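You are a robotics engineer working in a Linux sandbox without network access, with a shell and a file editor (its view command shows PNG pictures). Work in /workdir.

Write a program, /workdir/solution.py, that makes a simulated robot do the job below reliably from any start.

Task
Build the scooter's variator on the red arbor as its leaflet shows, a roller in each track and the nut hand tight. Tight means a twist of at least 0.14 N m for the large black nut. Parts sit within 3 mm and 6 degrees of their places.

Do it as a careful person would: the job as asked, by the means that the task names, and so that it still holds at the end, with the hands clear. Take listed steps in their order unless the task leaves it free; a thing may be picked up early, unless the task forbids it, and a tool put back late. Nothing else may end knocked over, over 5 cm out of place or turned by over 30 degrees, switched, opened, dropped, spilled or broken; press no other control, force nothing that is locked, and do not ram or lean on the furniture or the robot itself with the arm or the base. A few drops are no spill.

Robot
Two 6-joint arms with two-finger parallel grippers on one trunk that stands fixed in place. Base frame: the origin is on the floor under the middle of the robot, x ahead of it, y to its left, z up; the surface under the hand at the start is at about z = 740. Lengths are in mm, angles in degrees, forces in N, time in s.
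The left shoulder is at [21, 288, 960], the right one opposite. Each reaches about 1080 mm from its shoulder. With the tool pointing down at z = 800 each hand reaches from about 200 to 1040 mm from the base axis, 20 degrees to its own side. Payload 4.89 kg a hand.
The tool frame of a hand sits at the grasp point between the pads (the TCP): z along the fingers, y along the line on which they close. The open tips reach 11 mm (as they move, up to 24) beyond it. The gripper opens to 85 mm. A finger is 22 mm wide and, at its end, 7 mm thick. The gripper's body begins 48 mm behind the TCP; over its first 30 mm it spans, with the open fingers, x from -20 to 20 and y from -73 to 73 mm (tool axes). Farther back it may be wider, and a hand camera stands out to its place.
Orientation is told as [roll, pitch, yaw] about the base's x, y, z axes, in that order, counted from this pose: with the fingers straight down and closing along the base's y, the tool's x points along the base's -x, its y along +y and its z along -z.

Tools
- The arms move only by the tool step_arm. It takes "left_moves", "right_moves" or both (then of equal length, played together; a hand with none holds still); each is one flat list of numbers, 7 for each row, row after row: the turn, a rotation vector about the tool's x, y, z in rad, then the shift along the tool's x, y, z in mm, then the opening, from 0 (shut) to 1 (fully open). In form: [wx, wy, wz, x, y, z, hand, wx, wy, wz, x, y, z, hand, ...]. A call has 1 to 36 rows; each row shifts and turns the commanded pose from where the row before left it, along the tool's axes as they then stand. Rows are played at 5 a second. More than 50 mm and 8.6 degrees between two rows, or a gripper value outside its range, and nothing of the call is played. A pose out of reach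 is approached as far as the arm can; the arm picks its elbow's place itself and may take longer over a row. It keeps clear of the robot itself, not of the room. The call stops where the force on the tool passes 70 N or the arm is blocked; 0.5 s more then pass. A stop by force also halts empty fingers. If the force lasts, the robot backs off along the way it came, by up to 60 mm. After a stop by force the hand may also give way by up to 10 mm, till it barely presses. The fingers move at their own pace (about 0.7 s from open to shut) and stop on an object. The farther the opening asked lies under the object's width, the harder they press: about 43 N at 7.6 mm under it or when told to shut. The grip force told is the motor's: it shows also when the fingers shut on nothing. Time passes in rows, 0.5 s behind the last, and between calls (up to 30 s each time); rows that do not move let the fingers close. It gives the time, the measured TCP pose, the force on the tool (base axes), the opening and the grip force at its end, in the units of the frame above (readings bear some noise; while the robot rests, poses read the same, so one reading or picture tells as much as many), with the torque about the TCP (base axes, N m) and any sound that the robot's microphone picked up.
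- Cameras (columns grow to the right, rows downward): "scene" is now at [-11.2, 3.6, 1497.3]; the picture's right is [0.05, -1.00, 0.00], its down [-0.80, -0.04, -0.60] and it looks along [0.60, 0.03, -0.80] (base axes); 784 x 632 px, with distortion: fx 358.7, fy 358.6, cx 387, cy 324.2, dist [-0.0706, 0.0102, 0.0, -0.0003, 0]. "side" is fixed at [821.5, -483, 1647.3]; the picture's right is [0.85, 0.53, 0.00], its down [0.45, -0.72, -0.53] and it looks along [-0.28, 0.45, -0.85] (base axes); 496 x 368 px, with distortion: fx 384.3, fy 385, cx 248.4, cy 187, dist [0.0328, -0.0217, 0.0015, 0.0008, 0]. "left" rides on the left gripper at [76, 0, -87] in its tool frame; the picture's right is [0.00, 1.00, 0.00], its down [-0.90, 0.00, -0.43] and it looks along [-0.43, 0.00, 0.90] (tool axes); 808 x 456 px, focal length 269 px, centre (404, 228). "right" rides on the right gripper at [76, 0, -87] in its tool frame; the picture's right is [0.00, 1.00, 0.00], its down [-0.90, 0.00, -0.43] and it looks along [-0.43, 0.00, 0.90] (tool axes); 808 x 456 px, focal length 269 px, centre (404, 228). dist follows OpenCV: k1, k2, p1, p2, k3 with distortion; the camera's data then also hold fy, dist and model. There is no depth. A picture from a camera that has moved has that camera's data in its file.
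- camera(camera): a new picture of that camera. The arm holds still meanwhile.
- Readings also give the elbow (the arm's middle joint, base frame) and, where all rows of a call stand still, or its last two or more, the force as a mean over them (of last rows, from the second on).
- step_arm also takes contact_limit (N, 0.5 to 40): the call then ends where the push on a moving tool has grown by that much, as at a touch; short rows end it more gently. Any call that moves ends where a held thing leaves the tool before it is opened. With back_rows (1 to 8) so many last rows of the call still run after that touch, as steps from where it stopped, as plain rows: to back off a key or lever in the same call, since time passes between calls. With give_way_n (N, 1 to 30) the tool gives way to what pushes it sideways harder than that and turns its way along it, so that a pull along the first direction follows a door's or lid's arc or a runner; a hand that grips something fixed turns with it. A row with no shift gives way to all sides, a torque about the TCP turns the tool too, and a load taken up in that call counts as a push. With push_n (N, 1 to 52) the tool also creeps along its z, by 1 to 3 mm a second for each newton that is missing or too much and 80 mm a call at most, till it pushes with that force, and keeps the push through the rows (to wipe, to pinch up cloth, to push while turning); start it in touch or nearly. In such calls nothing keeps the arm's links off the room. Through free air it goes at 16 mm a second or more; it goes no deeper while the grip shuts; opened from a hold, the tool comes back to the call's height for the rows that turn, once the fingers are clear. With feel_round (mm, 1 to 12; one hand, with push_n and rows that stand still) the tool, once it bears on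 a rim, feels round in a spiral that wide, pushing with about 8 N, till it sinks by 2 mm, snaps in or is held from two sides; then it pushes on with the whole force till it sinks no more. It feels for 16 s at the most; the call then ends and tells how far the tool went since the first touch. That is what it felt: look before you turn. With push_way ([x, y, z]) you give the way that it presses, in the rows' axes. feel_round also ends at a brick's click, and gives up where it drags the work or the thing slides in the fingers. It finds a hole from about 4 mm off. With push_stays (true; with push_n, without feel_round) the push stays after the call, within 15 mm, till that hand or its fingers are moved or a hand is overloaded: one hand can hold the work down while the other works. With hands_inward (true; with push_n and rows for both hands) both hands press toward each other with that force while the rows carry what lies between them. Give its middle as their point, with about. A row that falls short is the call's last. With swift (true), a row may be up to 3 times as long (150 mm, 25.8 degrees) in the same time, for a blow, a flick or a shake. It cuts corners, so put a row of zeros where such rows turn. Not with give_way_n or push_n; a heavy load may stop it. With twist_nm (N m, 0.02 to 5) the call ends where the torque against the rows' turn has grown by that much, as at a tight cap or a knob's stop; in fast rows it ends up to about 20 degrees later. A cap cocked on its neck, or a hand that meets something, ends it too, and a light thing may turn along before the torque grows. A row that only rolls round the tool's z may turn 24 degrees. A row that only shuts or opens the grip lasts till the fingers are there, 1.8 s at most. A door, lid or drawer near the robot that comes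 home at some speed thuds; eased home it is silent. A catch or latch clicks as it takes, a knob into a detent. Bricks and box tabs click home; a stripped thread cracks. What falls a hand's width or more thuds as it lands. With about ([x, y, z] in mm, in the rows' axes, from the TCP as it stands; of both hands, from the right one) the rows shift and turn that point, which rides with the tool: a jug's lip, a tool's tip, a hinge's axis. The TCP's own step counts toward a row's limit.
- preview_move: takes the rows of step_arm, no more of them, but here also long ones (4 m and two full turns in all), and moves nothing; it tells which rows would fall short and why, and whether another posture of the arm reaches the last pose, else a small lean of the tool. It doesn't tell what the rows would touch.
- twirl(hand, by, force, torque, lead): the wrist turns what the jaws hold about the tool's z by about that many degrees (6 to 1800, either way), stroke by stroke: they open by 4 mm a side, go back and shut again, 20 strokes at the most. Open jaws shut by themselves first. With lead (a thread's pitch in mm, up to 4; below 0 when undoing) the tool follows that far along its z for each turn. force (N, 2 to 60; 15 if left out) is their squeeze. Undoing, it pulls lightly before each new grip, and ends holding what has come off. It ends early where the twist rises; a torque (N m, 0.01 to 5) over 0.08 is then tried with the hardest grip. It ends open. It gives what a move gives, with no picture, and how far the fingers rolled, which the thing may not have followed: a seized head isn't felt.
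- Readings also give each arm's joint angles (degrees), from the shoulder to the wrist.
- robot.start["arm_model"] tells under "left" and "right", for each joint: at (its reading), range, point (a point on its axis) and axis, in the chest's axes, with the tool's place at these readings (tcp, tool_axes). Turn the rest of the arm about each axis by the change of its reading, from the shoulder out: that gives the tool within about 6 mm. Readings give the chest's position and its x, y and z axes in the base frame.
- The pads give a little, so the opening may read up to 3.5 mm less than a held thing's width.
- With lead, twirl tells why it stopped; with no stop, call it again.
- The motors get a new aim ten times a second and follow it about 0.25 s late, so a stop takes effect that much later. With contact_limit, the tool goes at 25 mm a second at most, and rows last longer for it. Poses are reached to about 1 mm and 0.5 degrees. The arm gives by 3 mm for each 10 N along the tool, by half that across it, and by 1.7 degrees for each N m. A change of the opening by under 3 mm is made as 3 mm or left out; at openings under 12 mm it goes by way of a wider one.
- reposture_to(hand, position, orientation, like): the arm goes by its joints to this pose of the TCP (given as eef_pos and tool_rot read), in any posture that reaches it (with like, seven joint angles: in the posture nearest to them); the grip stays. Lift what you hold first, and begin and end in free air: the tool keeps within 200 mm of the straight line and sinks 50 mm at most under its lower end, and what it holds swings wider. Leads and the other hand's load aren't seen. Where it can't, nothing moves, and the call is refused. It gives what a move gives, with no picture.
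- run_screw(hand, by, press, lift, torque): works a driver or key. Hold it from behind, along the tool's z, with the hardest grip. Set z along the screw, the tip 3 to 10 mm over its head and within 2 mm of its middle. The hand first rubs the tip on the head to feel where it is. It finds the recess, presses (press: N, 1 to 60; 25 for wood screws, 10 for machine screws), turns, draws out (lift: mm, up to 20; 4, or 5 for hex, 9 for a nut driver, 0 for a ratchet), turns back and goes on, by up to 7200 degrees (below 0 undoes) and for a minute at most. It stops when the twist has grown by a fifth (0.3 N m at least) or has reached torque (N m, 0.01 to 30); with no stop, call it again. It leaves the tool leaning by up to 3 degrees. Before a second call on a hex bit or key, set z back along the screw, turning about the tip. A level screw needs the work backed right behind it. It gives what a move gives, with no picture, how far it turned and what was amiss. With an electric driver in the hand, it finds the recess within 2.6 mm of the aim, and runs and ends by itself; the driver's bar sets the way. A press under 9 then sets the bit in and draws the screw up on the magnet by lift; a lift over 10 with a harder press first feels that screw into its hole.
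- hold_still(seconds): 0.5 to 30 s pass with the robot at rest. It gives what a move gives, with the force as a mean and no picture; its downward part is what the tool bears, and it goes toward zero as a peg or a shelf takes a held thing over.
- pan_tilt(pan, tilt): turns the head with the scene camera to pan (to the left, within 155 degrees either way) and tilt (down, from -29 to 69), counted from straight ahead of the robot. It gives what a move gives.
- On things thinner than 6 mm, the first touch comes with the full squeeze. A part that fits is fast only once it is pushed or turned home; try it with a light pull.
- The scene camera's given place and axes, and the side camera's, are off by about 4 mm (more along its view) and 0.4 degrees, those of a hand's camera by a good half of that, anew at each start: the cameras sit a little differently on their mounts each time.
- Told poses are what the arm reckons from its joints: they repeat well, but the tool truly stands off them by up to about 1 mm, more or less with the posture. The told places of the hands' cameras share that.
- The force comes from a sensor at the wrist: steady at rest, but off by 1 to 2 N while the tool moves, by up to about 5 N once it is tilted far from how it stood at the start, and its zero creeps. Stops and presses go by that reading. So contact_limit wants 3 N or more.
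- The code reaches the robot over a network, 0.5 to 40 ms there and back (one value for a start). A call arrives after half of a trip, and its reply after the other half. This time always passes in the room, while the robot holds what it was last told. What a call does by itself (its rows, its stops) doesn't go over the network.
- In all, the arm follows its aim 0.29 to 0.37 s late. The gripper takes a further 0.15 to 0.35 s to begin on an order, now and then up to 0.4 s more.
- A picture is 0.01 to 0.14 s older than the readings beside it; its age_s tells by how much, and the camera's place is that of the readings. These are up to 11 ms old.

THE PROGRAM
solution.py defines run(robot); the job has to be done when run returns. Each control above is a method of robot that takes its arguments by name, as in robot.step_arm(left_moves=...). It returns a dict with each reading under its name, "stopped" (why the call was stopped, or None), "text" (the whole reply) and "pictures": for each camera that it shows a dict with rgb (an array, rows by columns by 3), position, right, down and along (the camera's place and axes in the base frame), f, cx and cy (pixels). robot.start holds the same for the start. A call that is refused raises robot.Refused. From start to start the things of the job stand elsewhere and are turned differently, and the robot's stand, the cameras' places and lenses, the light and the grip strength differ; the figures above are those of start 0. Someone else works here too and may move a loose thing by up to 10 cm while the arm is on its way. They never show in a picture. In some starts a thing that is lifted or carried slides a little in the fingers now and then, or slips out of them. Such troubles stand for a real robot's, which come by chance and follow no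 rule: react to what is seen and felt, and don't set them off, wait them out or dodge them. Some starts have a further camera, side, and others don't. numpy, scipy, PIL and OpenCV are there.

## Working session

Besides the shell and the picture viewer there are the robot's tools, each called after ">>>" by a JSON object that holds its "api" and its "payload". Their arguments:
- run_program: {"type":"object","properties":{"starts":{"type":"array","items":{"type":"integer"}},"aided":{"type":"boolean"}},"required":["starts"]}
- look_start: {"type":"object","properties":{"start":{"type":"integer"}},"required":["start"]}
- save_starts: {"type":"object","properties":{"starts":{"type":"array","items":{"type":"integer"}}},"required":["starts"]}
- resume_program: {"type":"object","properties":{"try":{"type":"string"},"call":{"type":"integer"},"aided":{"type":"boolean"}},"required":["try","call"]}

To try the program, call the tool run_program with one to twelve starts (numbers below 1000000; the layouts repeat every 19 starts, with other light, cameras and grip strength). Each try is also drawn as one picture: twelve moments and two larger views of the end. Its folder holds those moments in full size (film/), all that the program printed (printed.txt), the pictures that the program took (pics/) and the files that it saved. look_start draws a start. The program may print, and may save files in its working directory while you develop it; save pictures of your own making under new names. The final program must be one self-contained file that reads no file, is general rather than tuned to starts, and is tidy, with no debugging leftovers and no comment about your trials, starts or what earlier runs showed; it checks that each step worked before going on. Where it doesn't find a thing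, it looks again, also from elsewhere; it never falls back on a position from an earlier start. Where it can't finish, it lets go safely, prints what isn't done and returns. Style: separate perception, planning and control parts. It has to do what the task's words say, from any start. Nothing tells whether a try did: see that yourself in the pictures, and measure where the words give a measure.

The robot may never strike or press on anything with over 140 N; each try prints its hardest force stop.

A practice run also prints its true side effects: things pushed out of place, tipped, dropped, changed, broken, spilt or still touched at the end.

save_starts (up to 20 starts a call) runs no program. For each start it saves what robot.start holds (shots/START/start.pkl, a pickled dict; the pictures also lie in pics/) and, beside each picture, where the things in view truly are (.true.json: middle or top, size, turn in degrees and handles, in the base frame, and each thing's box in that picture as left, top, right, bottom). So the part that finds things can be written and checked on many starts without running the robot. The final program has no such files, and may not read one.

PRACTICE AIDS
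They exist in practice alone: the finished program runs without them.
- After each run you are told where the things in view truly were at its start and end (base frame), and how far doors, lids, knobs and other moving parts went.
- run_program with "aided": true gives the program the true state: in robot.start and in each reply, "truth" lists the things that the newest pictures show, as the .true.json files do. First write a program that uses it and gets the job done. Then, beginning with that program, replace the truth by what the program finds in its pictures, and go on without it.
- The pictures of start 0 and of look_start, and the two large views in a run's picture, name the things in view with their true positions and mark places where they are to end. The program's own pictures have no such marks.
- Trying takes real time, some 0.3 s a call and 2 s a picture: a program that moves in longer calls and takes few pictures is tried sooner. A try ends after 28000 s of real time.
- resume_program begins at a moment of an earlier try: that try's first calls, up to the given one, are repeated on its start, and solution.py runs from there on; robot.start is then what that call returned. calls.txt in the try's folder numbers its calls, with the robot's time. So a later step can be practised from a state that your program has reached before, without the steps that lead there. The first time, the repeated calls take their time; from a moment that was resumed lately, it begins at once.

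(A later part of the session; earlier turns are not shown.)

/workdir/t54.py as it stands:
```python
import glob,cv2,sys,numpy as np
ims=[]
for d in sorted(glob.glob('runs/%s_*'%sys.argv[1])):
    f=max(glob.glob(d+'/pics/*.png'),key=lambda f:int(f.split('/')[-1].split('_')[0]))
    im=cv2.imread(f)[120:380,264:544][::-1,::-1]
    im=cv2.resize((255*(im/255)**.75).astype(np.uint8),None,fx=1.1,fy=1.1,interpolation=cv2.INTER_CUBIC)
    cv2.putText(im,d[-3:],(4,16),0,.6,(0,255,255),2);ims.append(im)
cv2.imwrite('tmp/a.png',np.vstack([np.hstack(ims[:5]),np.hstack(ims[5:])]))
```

>>> {"api": "run_program", "payload": {"starts": [210,211,212,213,214,215,216,217,218,219]}}

```text
start 210: the program ran to its end; ended at 1355 s after 755 calls; force stops 0; side effects: none; picture: runs/046_start210/film.png
truly, at the start (base frame, mm): vaned pulley face middle [519.0, 95.0, 757.0], turned 141.0 degrees; ribbed roller cup middle [579.0, 277.0, 760.0], turned 85.0 degrees; notched ramp plate middle [736.0, 134.0, 746.0], turned 85.0 degrees; starter gear middle [790.0, 310.0, 745.0], turned 46.0 degrees; wide copper shim middle [753.0, -231.0, 760.0], turned -90.0 degrees; steel drive sleeve middle [726.0, -125.0, 755.0], turned -52.0 degrees; gold washer middle [754.0, -334.0, 760.0], turned -90.0 degrees; blue roller weight middle [575.0, -237.0, 759.0], turned 0.0 degrees; blue roller weight middle [576.0, -307.0, 759.0], turned 0.0 degrees; blue roller weight middle [576.0, -377.0, 759.0], turned 0.0 degrees; blue roller weight middle [625.0, -237.0, 759.0], turned 0.0 degrees; blue roller weight middle [626.0, -307.0, 759.0], turned 0.0 degrees; blue roller weight middle [626.0, -377.0, 759.0], turned 0.0 degrees; cream slide piece middle [773.0, -39.0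, 749.0], turned -3.0 degrees; cream slide piece middle [843.0, -331.0, 749.0], turned 145.0 degrees; cream slide piece middle [400.0, -243.0, 749.0], turned -91.0 degrees
truly, at the end (base frame, mm): vaned pulley face middle [626.0, -59.0, 793.0], turned 133.0 degrees; ribbed roller cup middle [627.0, -61.0, 831.0], turned 30.0 degrees; notched ramp plate middle [626.0, -60.0, 847.0], turned 30.0 degrees; starter gear middle [626.0, -59.0, 858.0], turned 12.0 degrees; wide copper shim middle [626.0, -59.0, 810.0], turned -92.0 degrees; steel drive sleeve middle [626.0, -60.0, 826.0], turned -42.0 degrees; gold washer middle [625.0, -60.0, 864.0], turned -94.0 degrees; blue roller weight middle [602.0, -75.0, 831.0], turned -150.0 degrees; blue roller weight middle [601.0, -47.0, 831.0], turned 150.0 degrees; blue roller weight middle [626.0, -90.0, 831.0], turned -89.0 degrees; blue roller weight middle [651.0, -46.0, 831.0], turned 31.0 degrees; blue roller weight middle [652.0, -75.0, 831.0], turned -30.0 degrees; blue roller weight middle [627.0, -32.0, 831.0], turned 90.0 degrees; cream slide piece middle [648.0, -23.0, 846.0], turned 60.0 degrees; cream slide piece middle [648.0, -98.0, 846.0], turned -60.0 degrees; cream slide piece middle [584.0, -61.0, 846.0], turned -179.0 degrees
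The variator is built and its nut is hand tight.

start 211: the program ran to its end; ended at 1431 s after 746 calls; force stops 0; side effects: none; picture: runs/046_start211/film.png
truly, at the start (base frame, mm): vaned pulley face middle [573.0, 158.0, 757.0], turned 119.0 degrees; ribbed roller cup middle [522.0, 398.0, 760.0], turned 88.0 degrees; notched ramp plate middle [755.0, 126.0, 746.0], turned 3.0 degrees; starter gear middle [696.0, 293.0, 745.0], turned -3.0 degrees; wide copper shim middle [733.0, -165.0, 760.0], turned -92.0 degrees; steel drive sleeve middle [845.0, -286.0, 755.0], turned 44.0 degrees; gold washer middle [729.0, -267.0, 760.0], turned -92.0 degrees; blue roller weight middle [556.0, -162.0, 759.0], turned -2.0 degrees; blue roller weight middle [553.0, -232.0, 759.0], turned -2.0 degrees; blue roller weight middle [550.0, -302.0, 759.0], turned -2.0 degrees; blue roller weight middle [605.0, -164.0, 759.0], turned -2.0 degrees; blue roller weight middle [602.0, -234.0, 759.0], turned -2.0 degrees; blue roller weight middle [600.0, -304.0, 759.0], turned -2.0 degrees; cream slide piece middle [398.0, -102.0, 749.0], turned 160.0 degrees; cream slide piece middle [520.0, -67.0, 749.0], turned 117.0 degrees; cream slide piece middle [621.0, -339.0, 759.0], turned -75.0 degrees
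truly, at the end (base frame, mm): vaned pulley face middle [619.0, 20.0, 793.0], turned 90.0 degrees; ribbed roller cup middle [619.0, 19.0, 831.0], turned 30.0 degrees; notched ramp plate middle [620.0, 19.0, 847.0], turned 30.0 degrees; starter gear middle [619.0, 19.0, 858.0], turned -30.0 degrees; wide copper shim middle [620.0, 19.0, 810.0], turned -84.0 degrees; steel drive sleeve middle [619.0, 19.0, 826.0], turned 98.0 degrees; gold washer middle [620.0, 20.0, 864.0], turned -40.0 degrees; blue roller weight middle [618.0, -10.0, 831.0], turned -90.0 degrees; blue roller weight middle [644.0, 4.0, 831.0], turned -30.0 degrees; blue roller weight middle [619.0, 48.0, 831.0], turned 90.0 degrees; blue roller weight middle [594.0, 5.0, 831.0], turned -150.0 degrees; blue roller weight middle [644.0, 34.0, 831.0], turned 30.0 degrees; blue roller weight middle [593.0, 32.0, 831.0], turned 150.0 degrees; cream slide piece middle [641.0, 56.0, 846.0], turned 60.0 degrees; cream slide piece middle [576.0, 19.0, 846.0], turned -180.0 degrees; cream slide piece middle [641.0, -19.0, 846.0], turned -60.0 degrees
The variator is built and its nut is hand tight.

start 212: the program ran to its end; ended at 1676 s after 897 calls; force stops 0; side effects: none; picture: runs/046_start212/film.png
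truly, at the start (base frame, mm): vaned pulley face middle [453.0, 45.0, 757.0], turned -160.0 degrees; ribbed roller cup middle [391.0, 201.0, 760.0], turned -57.0 degrees; notched ramp plate middle [746.0, -79.0, 746.0], turned -86.0 degrees; starter gear middle [671.0, 382.0, 745.0], turned 24.0 degrees; wide copper shim middle [757.0, -200.0, 760.0], turned -81.0 degrees; steel drive sleeve middle [819.0, -407.0, 751.0], turned 4.0 degrees; gold washer middle [773.0, -302.0, 760.0], turned -81.0 degrees; blue roller weight middle [582.0, -233.0, 759.0], turned 9.0 degrees; blue roller weight middle [593.0, -302.0, 759.0], turned 9.0 degrees; blue roller weight middle [604.0, -371.0, 759.0], turned 9.0 degrees; blue roller weight middle [632.0, -225.0, 759.0], turned 9.0 degrees; blue roller weight middle [643.0, -294.0, 759.0], turned 9.0 degrees; blue roller weight middle [654.0, -363.0, 759.0], turned 9.0 degrees; cream slide piece middle [770.0, -367.0, 759.0], turned 116.0 degrees; cream slide piece middle [459.0, -318.0, 749.0], turned -38.0 degrees; cream slide piece middle [469.0, -193.0, 749.0], turned -78.0 degrees
truly, at the end (base frame, mm): vaned pulley face middle [600.0, -46.0, 793.0], turned -176.0 degrees; ribbed roller cup middle [600.0, -47.0, 831.0], turned -83.0 degrees; notched ramp plate middle [600.0, -46.0, 847.0], turned -83.0 degrees; starter gear middle [600.0, -46.0, 858.0], turned -18.0 degrees; wide copper shim middle [599.0, -46.0, 810.0], turned -41.0 degrees; steel drive sleeve middle [600.0, -46.0, 826.0], turned 97.0 degrees; gold washer middle [600.0, -45.0, 864.0], turned -43.0 degrees; blue roller weight middle [577.0, -64.0, 831.0], turned -144.0 degrees; blue roller weight middle [573.0, -36.0, 831.0], turned 157.0 degrees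; blue roller weight middle [603.0, -76.0, 831.0], turned -83.0 degrees; blue roller weight middle [623.0, -30.0, 831.0], turned 37.0 degrees; blue roller weight middle [627.0, -58.0, 831.0], turned -23.0 degrees; blue roller weight middle [596.0, -18.0, 831.0], turned 97.0 degrees; cream slide piece middle [625.0, -80.0, 846.0], turned -53.0 degrees; cream slide piece middle [616.0, -7.0, 846.0], turned 66.0 degrees; cream slide piece middle [557.0, -52.0, 846.0], turned -173.0 degrees
Setback with the slide piece: a part has slipped out of the fingers
The variator is built and its nut is hand tight.

start 213: the program ran to its end; ended at 1635 s after 871 calls; force stops 0; side effects: none; picture: runs/046_start213/film.png
truly, at the start (base frame, mm): vaned pulley face middle [458.0, 178.0, 757.0], turned 57.0 degrees; ribbed roller cup middle [682.0, 405.0, 760.0], turned -175.0 degrees; notched ramp plate middle [678.0, 152.0, 746.0], turned -102.0 degrees; starter gear middle [736.0, 280.0, 745.0], turned 28.0 degrees; wide copper shim middle [710.0, -166.0, 760.0], turned -86.0 degrees; steel drive sleeve middle [480.0, 66.0, 755.0], turned 10.0 degrees; gold washer middle [717.0, -269.0, 760.0], turned -86.0 degrees; blue roller weight middle [533.0, -184.0, 759.0], turned 4.0 degrees; blue roller weight middle [538.0, -254.0, 759.0], turned 4.0 degrees; blue roller weight middle [543.0, -324.0, 759.0], turned 4.0 degrees; blue roller weight middle [583.0, -180.0, 759.0], turned 4.0 degrees; blue roller weight middle [588.0, -250.0, 759.0], turned 4.0 degrees; blue roller weight middle [593.0, -320.0, 759.0], turned 4.0 degrees; cream slide piece middle [715.0, 4.0, 749.0], turned 139.0 degrees; cream slide piece middle [672.0, -279.0, 759.0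], turned 144.0 degrees; cream slide piece middle [861.0, -247.0, 749.0], turned 71.0 degrees
truly, at the end (base frame, mm): vaned pulley face middle [599.0, -2.0, 793.0], turned 41.0 degrees; ribbed roller cup middle [600.0, -1.0, 831.0], turned 152.0 degrees; notched ramp plate middle [599.0, -1.0, 847.0], turned -88.0 degrees; starter gear middle [599.0, -1.0, 858.0], turned -1.0 degrees; wide copper shim middle [599.0, -1.0, 810.0], turned -81.0 degrees; steel drive sleeve middle [599.0, -1.0, 826.0], turned 8.0 degrees; gold washer middle [598.0, -1.0, 864.0], turned -134.0 degrees; blue roller weight middle [624.0, 15.0, 831.0], turned 32.0 degrees; blue roller weight middle [600.0, -30.0, 831.0], turned -88.0 degrees; blue roller weight middle [599.0, 28.0, 831.0], turned 92.0 degrees; blue roller weight middle [575.0, -15.0, 831.0], turned -148.0 degrees; blue roller weight middle [625.0, -15.0, 831.0], turned -28.0 degrees; blue roller weight middle [574.0, 12.0, 831.0], turned 152.0 degrees; cream slide piece middle [557.0, -2.0, 846.0], turned -178.0 degrees; cream slide piece middle [623.0, -37.0, 846.0], turned -58.0 degrees; cream slide piece middle [620.0, 37.0, 846.0], turned 61.0 degrees
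Setback with the roller cup: the roller cup is not where it was
Setback with the nut: the fingers did not get hold of the nut
Setback with the nut: the fingers did not get hold of the nut
The variator is built and its nut is hand tight.

start 214: the program ran to its end; ended at 1435 s after 815 calls; force stops 0; side effects: none; picture: runs/046_start214/film.png
truly, at the start (base frame, mm): vaned pulley face middle [520.0, 131.0, 757.0], turned -91.0 degrees; ribbed roller cup middle [669.0, 312.0, 760.0], turned 69.0 degrees; notched ramp plate middle [682.0, 165.0, 746.0], turned 170.0 degrees; starter gear middle [848.0, 300.0, 745.0], turned 83.0 degrees; wide copper shim middle [733.0, -165.0, 760.0], turned -93.0 degrees; steel drive sleeve middle [614.0, 18.0, 765.0], turned 45.0 degrees; gold washer middle [728.0, -268.0, 760.0], turned -93.0 degrees; blue roller weight middle [555.0, -162.0, 759.0], turned -3.0 degrees; blue roller weight middle [552.0, -232.0, 759.0], turned -3.0 degrees; blue roller weight middle [549.0, -302.0, 759.0], turned -3.0 degrees; blue roller weight middle [605.0, -165.0, 759.0], turned -3.0 degrees; blue roller weight middle [602.0, -234.0, 759.0], turned -3.0 degrees; blue roller weight middle [599.0, -304.0, 759.0], turned -3.0 degrees; cream slide piece middle [487.0, -53.0, 749.0], turned -92.0 degrees; cream slide piece middle [807.0, -270.0, 749.0], turned 88.0 degrees; cream slide piece middle [605.0, -32.0, 759.0], turned -114.0 degrees
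truly, at the end (base frame, mm): vaned pulley face middle [635.0, -11.0, 793.0], turned -94.0 degrees; ribbed roller cup middle [634.0, -10.0, 831.0], turned 18.0 degrees; notched ramp plate middle [635.0, -10.0, 847.0], turned 137.0 degrees; starter gear middle [635.0, -11.0, 858.0], turned 56.0 degrees; wide copper shim middle [634.0, -10.0, 810.0], turned -87.0 degrees; steel drive sleeve middle [634.0, -10.0, 826.0], turned 94.0 degrees; gold washer middle [635.0, -11.0, 864.0], turned -133.0 degrees; blue roller weight middle [661.0, 0.0, 831.0], turned 18.0 degrees; blue roller weight middle [655.0, -29.0, 831.0], turned -42.0 degrees; blue roller weight middle [613.0, 10.0, 831.0], turned 138.0 degrees; blue roller weight middle [606.0, -18.0, 831.0], turned -162.0 degrees; blue roller weight middle [627.0, -38.0, 831.0], turned -102.0 degrees; blue roller weight middle [641.0, 19.0, 831.0], turned 78.0 degrees; cream slide piece middle [663.0, 22.0, 846.0], turned 48.0 degrees; cream slide piece middle [647.0, -51.0, 846.0], turned -73.0 degrees; cream slide piece middle [593.0, -1.0, 846.0], turned 168.0 degrees
The variator is built and its nut is hand tight.

start 215: the program ran to its end; ended at 1694 s after 922 calls; force stops 0; side effects: none; picture: runs/046_start215/film.png
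truly, at the start (base frame, mm): vaned pulley face middle [494.0, 177.0, 757.0], turned 58.0 degrees; ribbed roller cup middle [576.0, 410.0, 760.0], turned 77.0 degrees; notched ramp plate middle [689.0, 164.0, 746.0], turned 65.0 degrees; starter gear middle [859.0, 334.0, 745.0], turned -28.0 degrees; wide copper shim middle [699.0, -145.0, 760.0], turned -93.0 degrees; steel drive sleeve middle [662.0, -41.0, 755.0], turned 121.0 degrees; gold washer middle [694.0, -248.0, 760.0], turned -93.0 degrees; blue roller weight middle [522.0, -140.0, 759.0], turned -3.0 degrees; blue roller weight middle [518.0, -210.0, 759.0], turned -3.0 degrees; blue roller weight middle [514.0, -280.0, 759.0], turned -3.0 degrees; blue roller weight middle [572.0, -143.0, 759.0], turned -3.0 degrees; blue roller weight middle [568.0, -213.0, 759.0], turned -3.0 degrees; blue roller weight middle [564.0, -283.0, 759.0], turned -3.0 degrees; cream slide piece middle [438.0, 6.0, 749.0], turned -176.0 degrees; cream slide piece middle [725.0, -8.0, 749.0], turned 125.0 degrees; cream slide piece middle [749.0, -61.0, 749.0], turned 22.0 degrees
truly, at the end (base frame, mm): vaned pulley face middle [579.0, 36.0, 793.0], turned 47.0 degrees; ribbed roller cup middle [579.0, 36.0, 831.0], turned 33.0 degrees; notched ramp plate middle [578.0, 35.0, 847.0], turned 33.0 degrees; starter gear middle [578.0, 35.0, 858.0], turned -65.0 degrees; wide copper shim middle [579.0, 36.0, 810.0], turned -178.0 degrees; steel drive sleeve middle [579.0, 36.0, 826.0], turned 144.0 degrees; gold washer middle [579.0, 35.0, 864.0], turned -86.0 degrees; blue roller weight middle [580.0, 7.0, 831.0], turned -87.0 degrees; blue roller weight middle [603.0, 52.0, 831.0], turned 33.0 degrees; blue roller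 weight middle [576.0, 65.0, 831.0], turned 93.0 degrees; blue roller weight middle [554.0, 21.0, 831.0], turned -147.0 degrees; blue roller weight middle [604.0, 23.0, 831.0], turned -27.0 degrees; blue roller weight middle [552.0, 49.0, 831.0], turned 151.0 degrees; cream slide piece middle [535.0, 34.0, 846.0], turned -177.0 degrees; cream slide piece middle [598.0, 73.0, 846.0], turned 63.0 degrees; cream slide piece middle [602.0, -1.0, 846.0], turned -57.0 degrees
Setback with the copper shim: the copper shim has slid in the fingers
Setback with the drive sleeve: the drive sleeve is not where it was
The variator is built and its nut is hand tight.

start 216: the program ran to its end; ended at 1544 s after 864 calls; force stops 0; side effects: none; picture: runs/046_start216/film.png
truly, at the start (base frame, mm): vaned pulley face middle [430.0, 72.0, 757.0], turned -50.0 degrees; ribbed roller cup middle [526.0, 415.0, 760.0], turned 86.0 degrees; notched ramp plate middle [731.0, 112.0, 746.0], turned 150.0 degrees; starter gear middle [688.0, 312.0, 745.0], turned -5.0 degrees; wide copper shim middle [730.0, -184.0, 760.0], turned -94.0 degrees; steel drive sleeve middle [413.0, -230.0, 755.0], turned 70.0 degrees; gold washer middle [722.0, -287.0, 760.0], turned -94.0 degrees; blue roller weight middle [553.0, -175.0, 759.0], turned -4.0 degrees; blue roller weight middle [547.0, -245.0, 759.0], turned -4.0 degrees; blue roller weight middle [542.0, -315.0, 759.0], turned -4.0 degrees; blue roller weight middle [603.0, -179.0, 759.0], turned -4.0 degrees; blue roller weight middle [597.0, -249.0, 759.0], turned -4.0 degrees; blue roller weight middle [592.0, -319.0, 759.0], turned -4.0 degrees; cream slide piece middle [576.0, 27.0, 759.0], turned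 -90.0 degrees; cream slide piece middle [731.0, -108.0, 749.0], turned 103.0 degrees; cream slide piece middle [744.0, -16.0, 749.0], turned 133.0 degrees
truly, at the end (base frame, mm): vaned pulley face middle [598.0, 2.0, 793.0], turned -46.0 degrees; ribbed roller cup middle [600.0, 3.0, 831.0], turned 31.0 degrees; notched ramp plate middle [599.0, 2.0, 847.0], turned 151.0 degrees; starter gear middle [599.0, 3.0, 858.0], turned -34.0 degrees; wide copper shim middle [598.0, 2.0, 810.0], turned -101.0 degrees; steel drive sleeve middle [599.0, 3.0, 826.0], turned 49.0 degrees; gold washer middle [599.0, 2.0, 864.0], turned -47.0 degrees; blue roller weight middle [624.0, 18.0, 831.0], turned 31.0 degrees; blue roller weight middle [600.0, -26.0, 831.0], turned -90.0 degrees; blue roller weight middle [599.0, 31.0, 831.0], turned 91.0 degrees; blue roller weight middle [575.0, -12.0, 831.0], turned -149.0 degrees; blue roller weight middle [625.0, -12.0, 831.0], turned -29.0 degrees; blue roller weight middle [574.0, 16.0, 831.0], turned 152.0 degrees; cream slide piece middle [621.0, -35.0, 846.0], turned -59.0 degrees; cream slide piece middle [621.0, 39.0, 846.0], turned 61.0 degrees; cream slide piece middle [556.0, 2.0, 846.0], turned -180.0 degrees
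Setback with the starter gear: the starter gear is not to be seen under the hand
Setback with the starter gear: the starter gear is not where it was
The variator is built and its nut is hand tight.

start 217: the program ran to its end; ended at 1925 s after 1041 calls; force stops 0; side effects: none; picture: runs/046_start217/film.png
truly, at the start (base frame, mm): vaned pulley face middle [557.0, 226.0, 757.0], turned 11.0 degrees; ribbed roller cup middle [605.0, 403.0, 760.0], turned 159.0 degrees; notched ramp plate middle [720.0, 236.0, 746.0], turned -9.0 degrees; starter gear middle [775.0, 115.0, 745.0], turned -180.0 degrees; wide copper shim middle [674.0, -74.0, 760.0], turned -85.0 degrees; steel drive sleeve middle [692.0, -281.0, 751.0], turned 6.0 degrees; gold washer middle [683.0, -176.0, 760.0], turned -85.0 degrees; blue roller weight middle [498.0, -95.0, 759.0], turned 5.0 degrees; blue roller weight middle [504.0, -165.0, 759.0], turned 5.0 degrees; blue roller weight middle [510.0, -234.0, 759.0], turned 5.0 degrees; blue roller weight middle [547.0, -90.0, 759.0], turned 5.0 degrees; blue roller weight middle [554.0, -160.0, 759.0], turned 5.0 degrees; blue roller weight middle [560.0, -230.0, 759.0], turned 5.0 degrees; cream slide piece middle [680.0, 92.0, 759.0], turned -119.0 degrees; cream slide piece middle [489.0, -125.0, 759.0], turned -175.0 degrees; cream slide piece middle [755.0, 38.0, 749.0], turned 133.0 degrees
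truly, at the end (base frame, mm): vaned pulley face middle [644.0, 66.0, 793.0], turned 5.0 degrees; ribbed roller cup middle [644.0, 67.0, 831.0], turned 108.0 degrees; notched ramp plate middle [644.0, 67.0, 847.0], turned -13.0 degrees; starter gear middle [643.0, 66.0, 858.0], turned 172.0 degrees; wide copper shim middle [644.0, 67.0, 810.0], turned -85.0 degrees; steel drive sleeve middle [644.0, 67.0, 826.0], turned 49.0 degrees; gold washer middle [644.0, 66.0, 864.0], turned -92.0 degrees; blue roller weight middle [616.0, 73.0, 831.0], turned 168.0 degrees; blue roller weight middle [663.0, 88.0, 831.0], turned 48.0 degrees; blue roller weight middle [635.0, 94.0, 831.0], turned 108.0 degrees; blue roller weight middle [672.0, 60.0, 831.0], turned -12.0 degrees; blue roller weight middle [625.0, 45.0, 831.0], turned -132.0 degrees; blue roller weight middle [653.0, 39.0, 831.0], turned -72.0 degrees; cream slide piece middle [685.0, 80.0, 846.0], turned 19.0 degrees; cream slide piece middle [635.0, 24.0, 846.0], turned -102.0 degrees; cream slide piece middle [612.0, 96.0, 846.0], turned 138.0 degrees
Setback with the roller cup: a part has slipped out of the fingers
Setback with the slide piece: a part has slipped out of the fingers
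Setback with the slide piece: a part has slipped out of the fingers
The variator is built and its nut is hand tight.

start 218: the program ran to its end; ended at 1421 s after 771 calls; force stops 0; side effects: none; picture: runs/046_start218/film.png
truly, at the start (base frame, mm): vaned pulley face middle [442.0, 91.0, 757.0], turned 124.0 degrees; ribbed roller cup middle [555.0, 283.0, 760.0], turned 56.0 degrees; notched ramp plate middle [743.0, 114.0, 746.0], turned -170.0 degrees; starter gear middle [829.0, 277.0, 745.0], turned 73.0 degrees; wide copper shim middle [709.0, -158.0, 760.0], turned -95.0 degrees; steel drive sleeve middle [379.0, -184.0, 755.0], turned -43.0 degrees; gold washer middle [700.0, -261.0, 760.0], turned -95.0 degrees; blue roller weight middle [531.0, -147.0, 759.0], turned -5.0 degrees; blue roller weight middle [525.0, -217.0, 759.0], turned -5.0 degrees; blue roller weight middle [519.0, -287.0, 759.0], turned -5.0 degrees; blue roller weight middle [581.0, -152.0, 759.0], turned -5.0 degrees; blue roller weight middle [575.0, -221.0, 759.0], turned -5.0 degrees; blue roller weight middle [569.0, -291.0, 759.0], turned -5.0 degrees; cream slide piece middle [674.0, 109.0, 749.0], turned 94.0 degrees; cream slide piece middle [766.0, -107.0, 749.0], turned -119.0 degrees; cream slide piece middle [490.0, -62.0, 749.0], turned -141.0 degrees
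truly, at the end (base frame, mm): vaned pulley face middle [606.0, 15.0, 793.0], turned 140.0 degrees; ribbed roller cup middle [606.0, 14.0, 831.0], turned 29.0 degrees; notched ramp plate middle [606.0, 15.0, 847.0], turned 149.0 degrees; starter gear middle [605.0, 15.0, 858.0], turned 60.0 degrees; wide copper shim middle [606.0, 15.0, 810.0], turned -85.0 degrees; steel drive sleeve middle [606.0, 15.0, 826.0], turned -41.0 degrees; gold washer middle [605.0, 14.0, 864.0], turned -135.0 degrees; blue roller weight middle [630.0, 29.0, 831.0], turned 30.0 degrees; blue roller weight middle [605.0, -15.0, 831.0], turned -91.0 degrees; blue roller weight middle [607.0, 43.0, 831.0], turned 89.0 degrees; blue roller weight middle [580.0, 1.0, 831.0], turned -151.0 degrees; blue roller weight middle [630.0, 0.0, 831.0], turned -31.0 degrees; blue roller weight middle [581.0, 29.0, 831.0], turned 149.0 degrees; cream slide piece middle [627.0, -24.0, 846.0], turned -60.0 degrees; cream slide piece middle [628.0, 51.0, 846.0], turned 59.0 degrees; cream slide piece middle [563.0, 15.0, 846.0], turned 180.0 degrees
The variator is built and its nut is hand tight.

start 219: the program ran to its end; ended at 1681 s after 817 calls; force stops 0; side effects: none; picture: runs/046_start219/film.png
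truly, at the start (base frame, mm): vaned pulley face middle [737.0, 57.0, 757.0], turned 114.0 degrees; ribbed roller cup middle [469.0, 366.0, 760.0], turned 67.0 degrees; notched ramp plate middle [399.0, 106.0, 746.0], turned 22.0 degrees; starter gear middle [811.0, 319.0, 745.0], turned 135.0 degrees; wide copper shim middle [753.0, -131.0, 760.0], turned -87.0 degrees; steel drive sleeve middle [902.0, -204.0, 755.0], turned 61.0 degrees; gold washer middle [759.0, -233.0, 760.0], turned -87.0 degrees; blue roller weight middle [576.0, -146.0, 759.0], turned 3.0 degrees; blue roller weight middle [580.0, -216.0, 759.0], turned 3.0 degrees; blue roller weight middle [584.0, -286.0, 759.0], turned 3.0 degrees; blue roller weight middle [626.0, -143.0, 759.0], turned 3.0 degrees; blue roller weight middle [630.0, -213.0, 759.0], turned 3.0 degrees; blue roller weight middle [634.0, -283.0, 759.0], turned 3.0 degrees; cream slide piece middle [836.0, -212.0, 749.0], turned 177.0 degrees; cream slide piece middle [411.0, -26.0, 749.0], turned -133.0 degrees; cream slide piece middle [726.0, -282.0, 759.0], turned 169.0 degrees
truly, at the end (base frame, mm): vaned pulley face middle [616.0, 22.0, 793.0], turned 90.0 degrees; ribbed roller cup middle [616.0, 22.0, 831.0], turned 27.0 degrees; notched ramp plate middle [617.0, 22.0, 847.0], turned 27.0 degrees; starter gear middle [617.0, 22.0, 858.0], turned 113.0 degrees; wide copper shim middle [617.0, 21.0, 810.0], turned -81.0 degrees; steel drive sleeve middle [616.0, 22.0, 826.0], turned -3.0 degrees; gold washer middle [616.0, 21.0, 864.0], turned 10.0 degrees; blue roller weight middle [640.0, 6.0, 831.0], turned -33.0 degrees; blue roller weight middle [642.0, 35.0, 831.0], turned 27.0 degrees; blue roller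 weight middle [619.0, 51.0, 831.0], turned 87.0 degrees; blue roller weight middle [591.0, 9.0, 831.0], turned -152.0 degrees; blue roller weight middle [616.0, -7.0, 831.0], turned -93.0 degrees; blue roller weight middle [592.0, 37.0, 831.0], turned 148.0 degrees; cream slide piece middle [637.0, -16.0, 846.0], turned -63.0 degrees; cream slide piece middle [574.0, 24.0, 846.0], turned 178.0 degrees; cream slide piece middle [640.0, 59.0, 846.0], turned 58.0 degrees
The variator is built and its nut is hand tight.
```

```bash
cd /workdir; python3 t54.py 046; cmp solution.py runs/046_start210/solution.py && echo same; grep -c twirl runs/046_start21*/calls.txt; grep -n -i "open(\|pickle\|truth\|import os\|time\.\|trial\|debug\|print(" solution.py; cat > t55.py <<'EOF'
import glob,cv2,numpy as np
fs=sorted(glob.glob('runs/046_start213/pics/*.png'),key=lambda f:int(f.split('/')[-1].split('_')[0]))[-20:]
ims=[]
for f in fs:
    im=cv2.imread(f)[110:370,254:554][::-1,::-1];im=(255*(im/255)**.75).astype(np.uint8).copy()
    cv2.putText(im,f.split('/')[-1][:-4],(4,16),0,.5,(0,255,255),1);ims.append(im)
cv2.imwrite('tmp/b.png',np.vstack([np.hstack(ims[k:k+5]) for k in range(0,20,5)]))
EOF
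python3 t55.py
```

```text
same
runs/046_start210/calls.txt:3
runs/046_start211/calls.txt:3
runs/046_start212/calls.txt:3
runs/046_start213/calls.txt:3
runs/046_start214/calls.txt:3
runs/046_start215/calls.txt:3
runs/046_start216/calls.txt:4
runs/046_start217/calls.txt:4
runs/046_start218/calls.txt:3
runs/046_start219/calls.txt:3
861:def footprint(things):
972:        explained = depth_within(~footprint(known)) < 10
994:        taken = ndimage.binary_dilation(footprint([thing for thing in known if thing.shape in TUMBLING]), iterations=2)
1587:    room = depth_within(survey.bare & ~footprint(things)) - radius
2364:                print(f"Setback with the {shape.name}: {why}")
2384:                print("While clearing up:", why)
2398:        print("Stopped:", why)
2401:    print("Not done: " + ", ".join(undone) if undone else "The variator is built and its nut is hand tight.")
```

View /workdir/tmp/a.png

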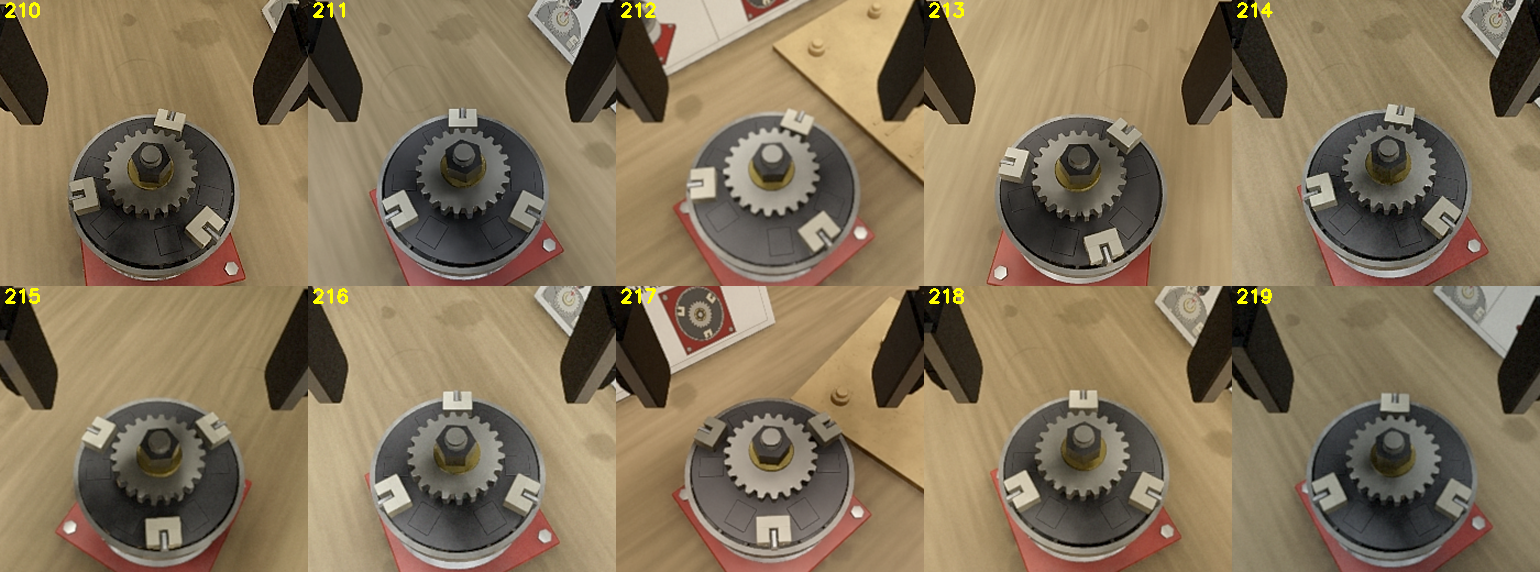

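View /workdir/tmp/b.png

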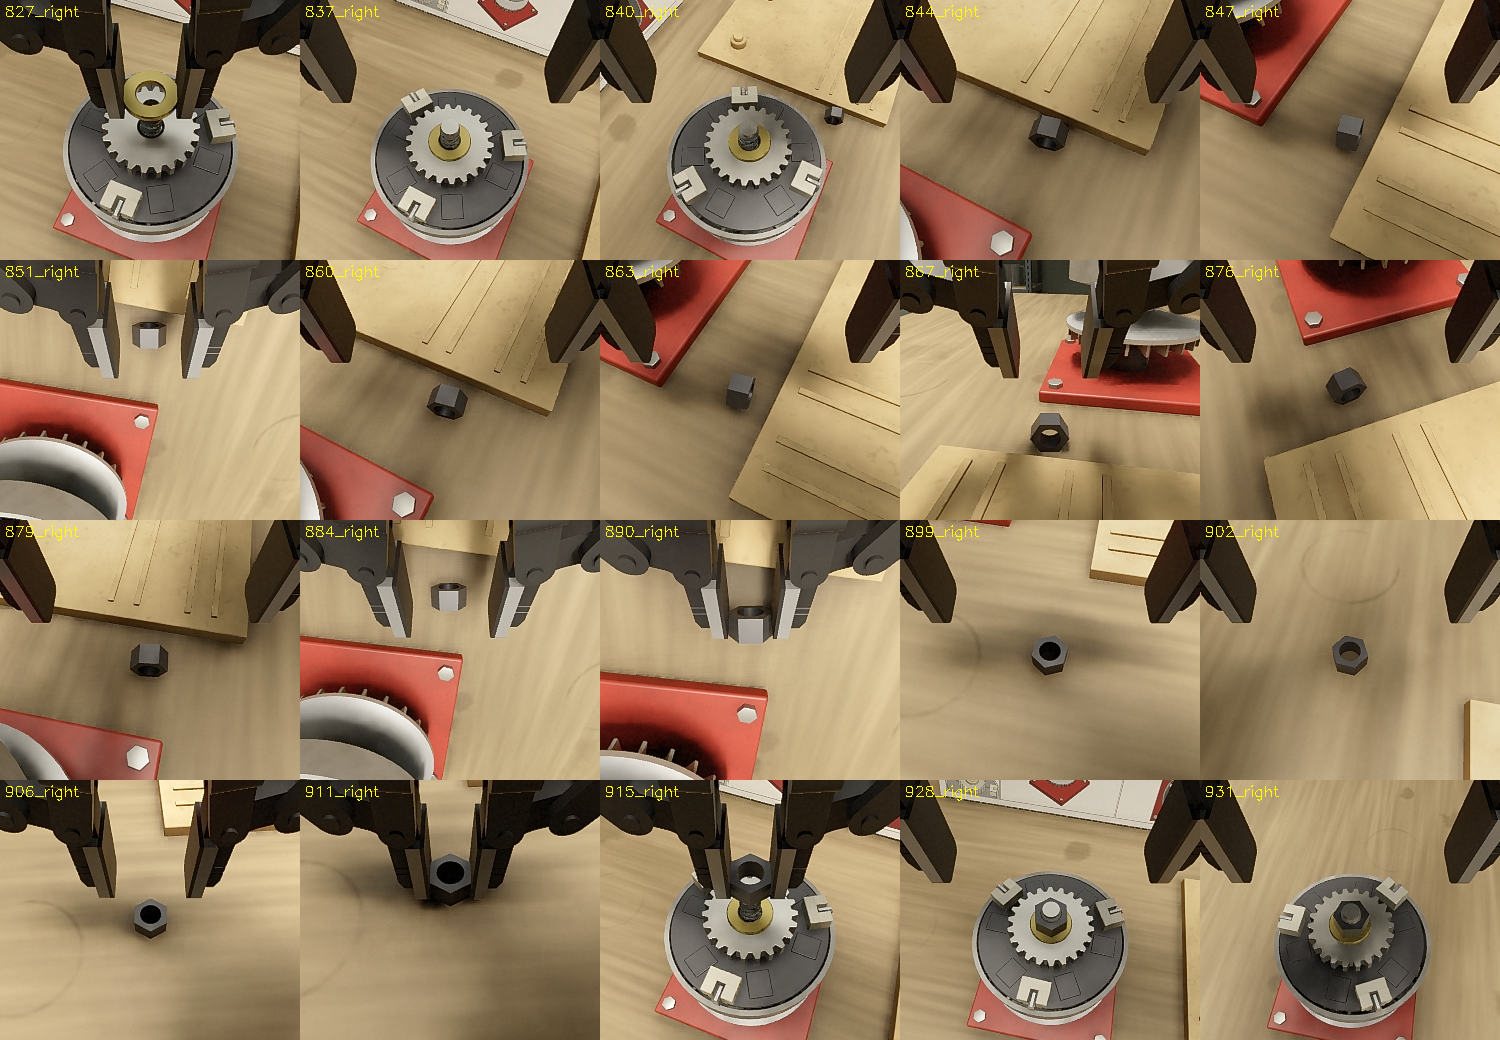

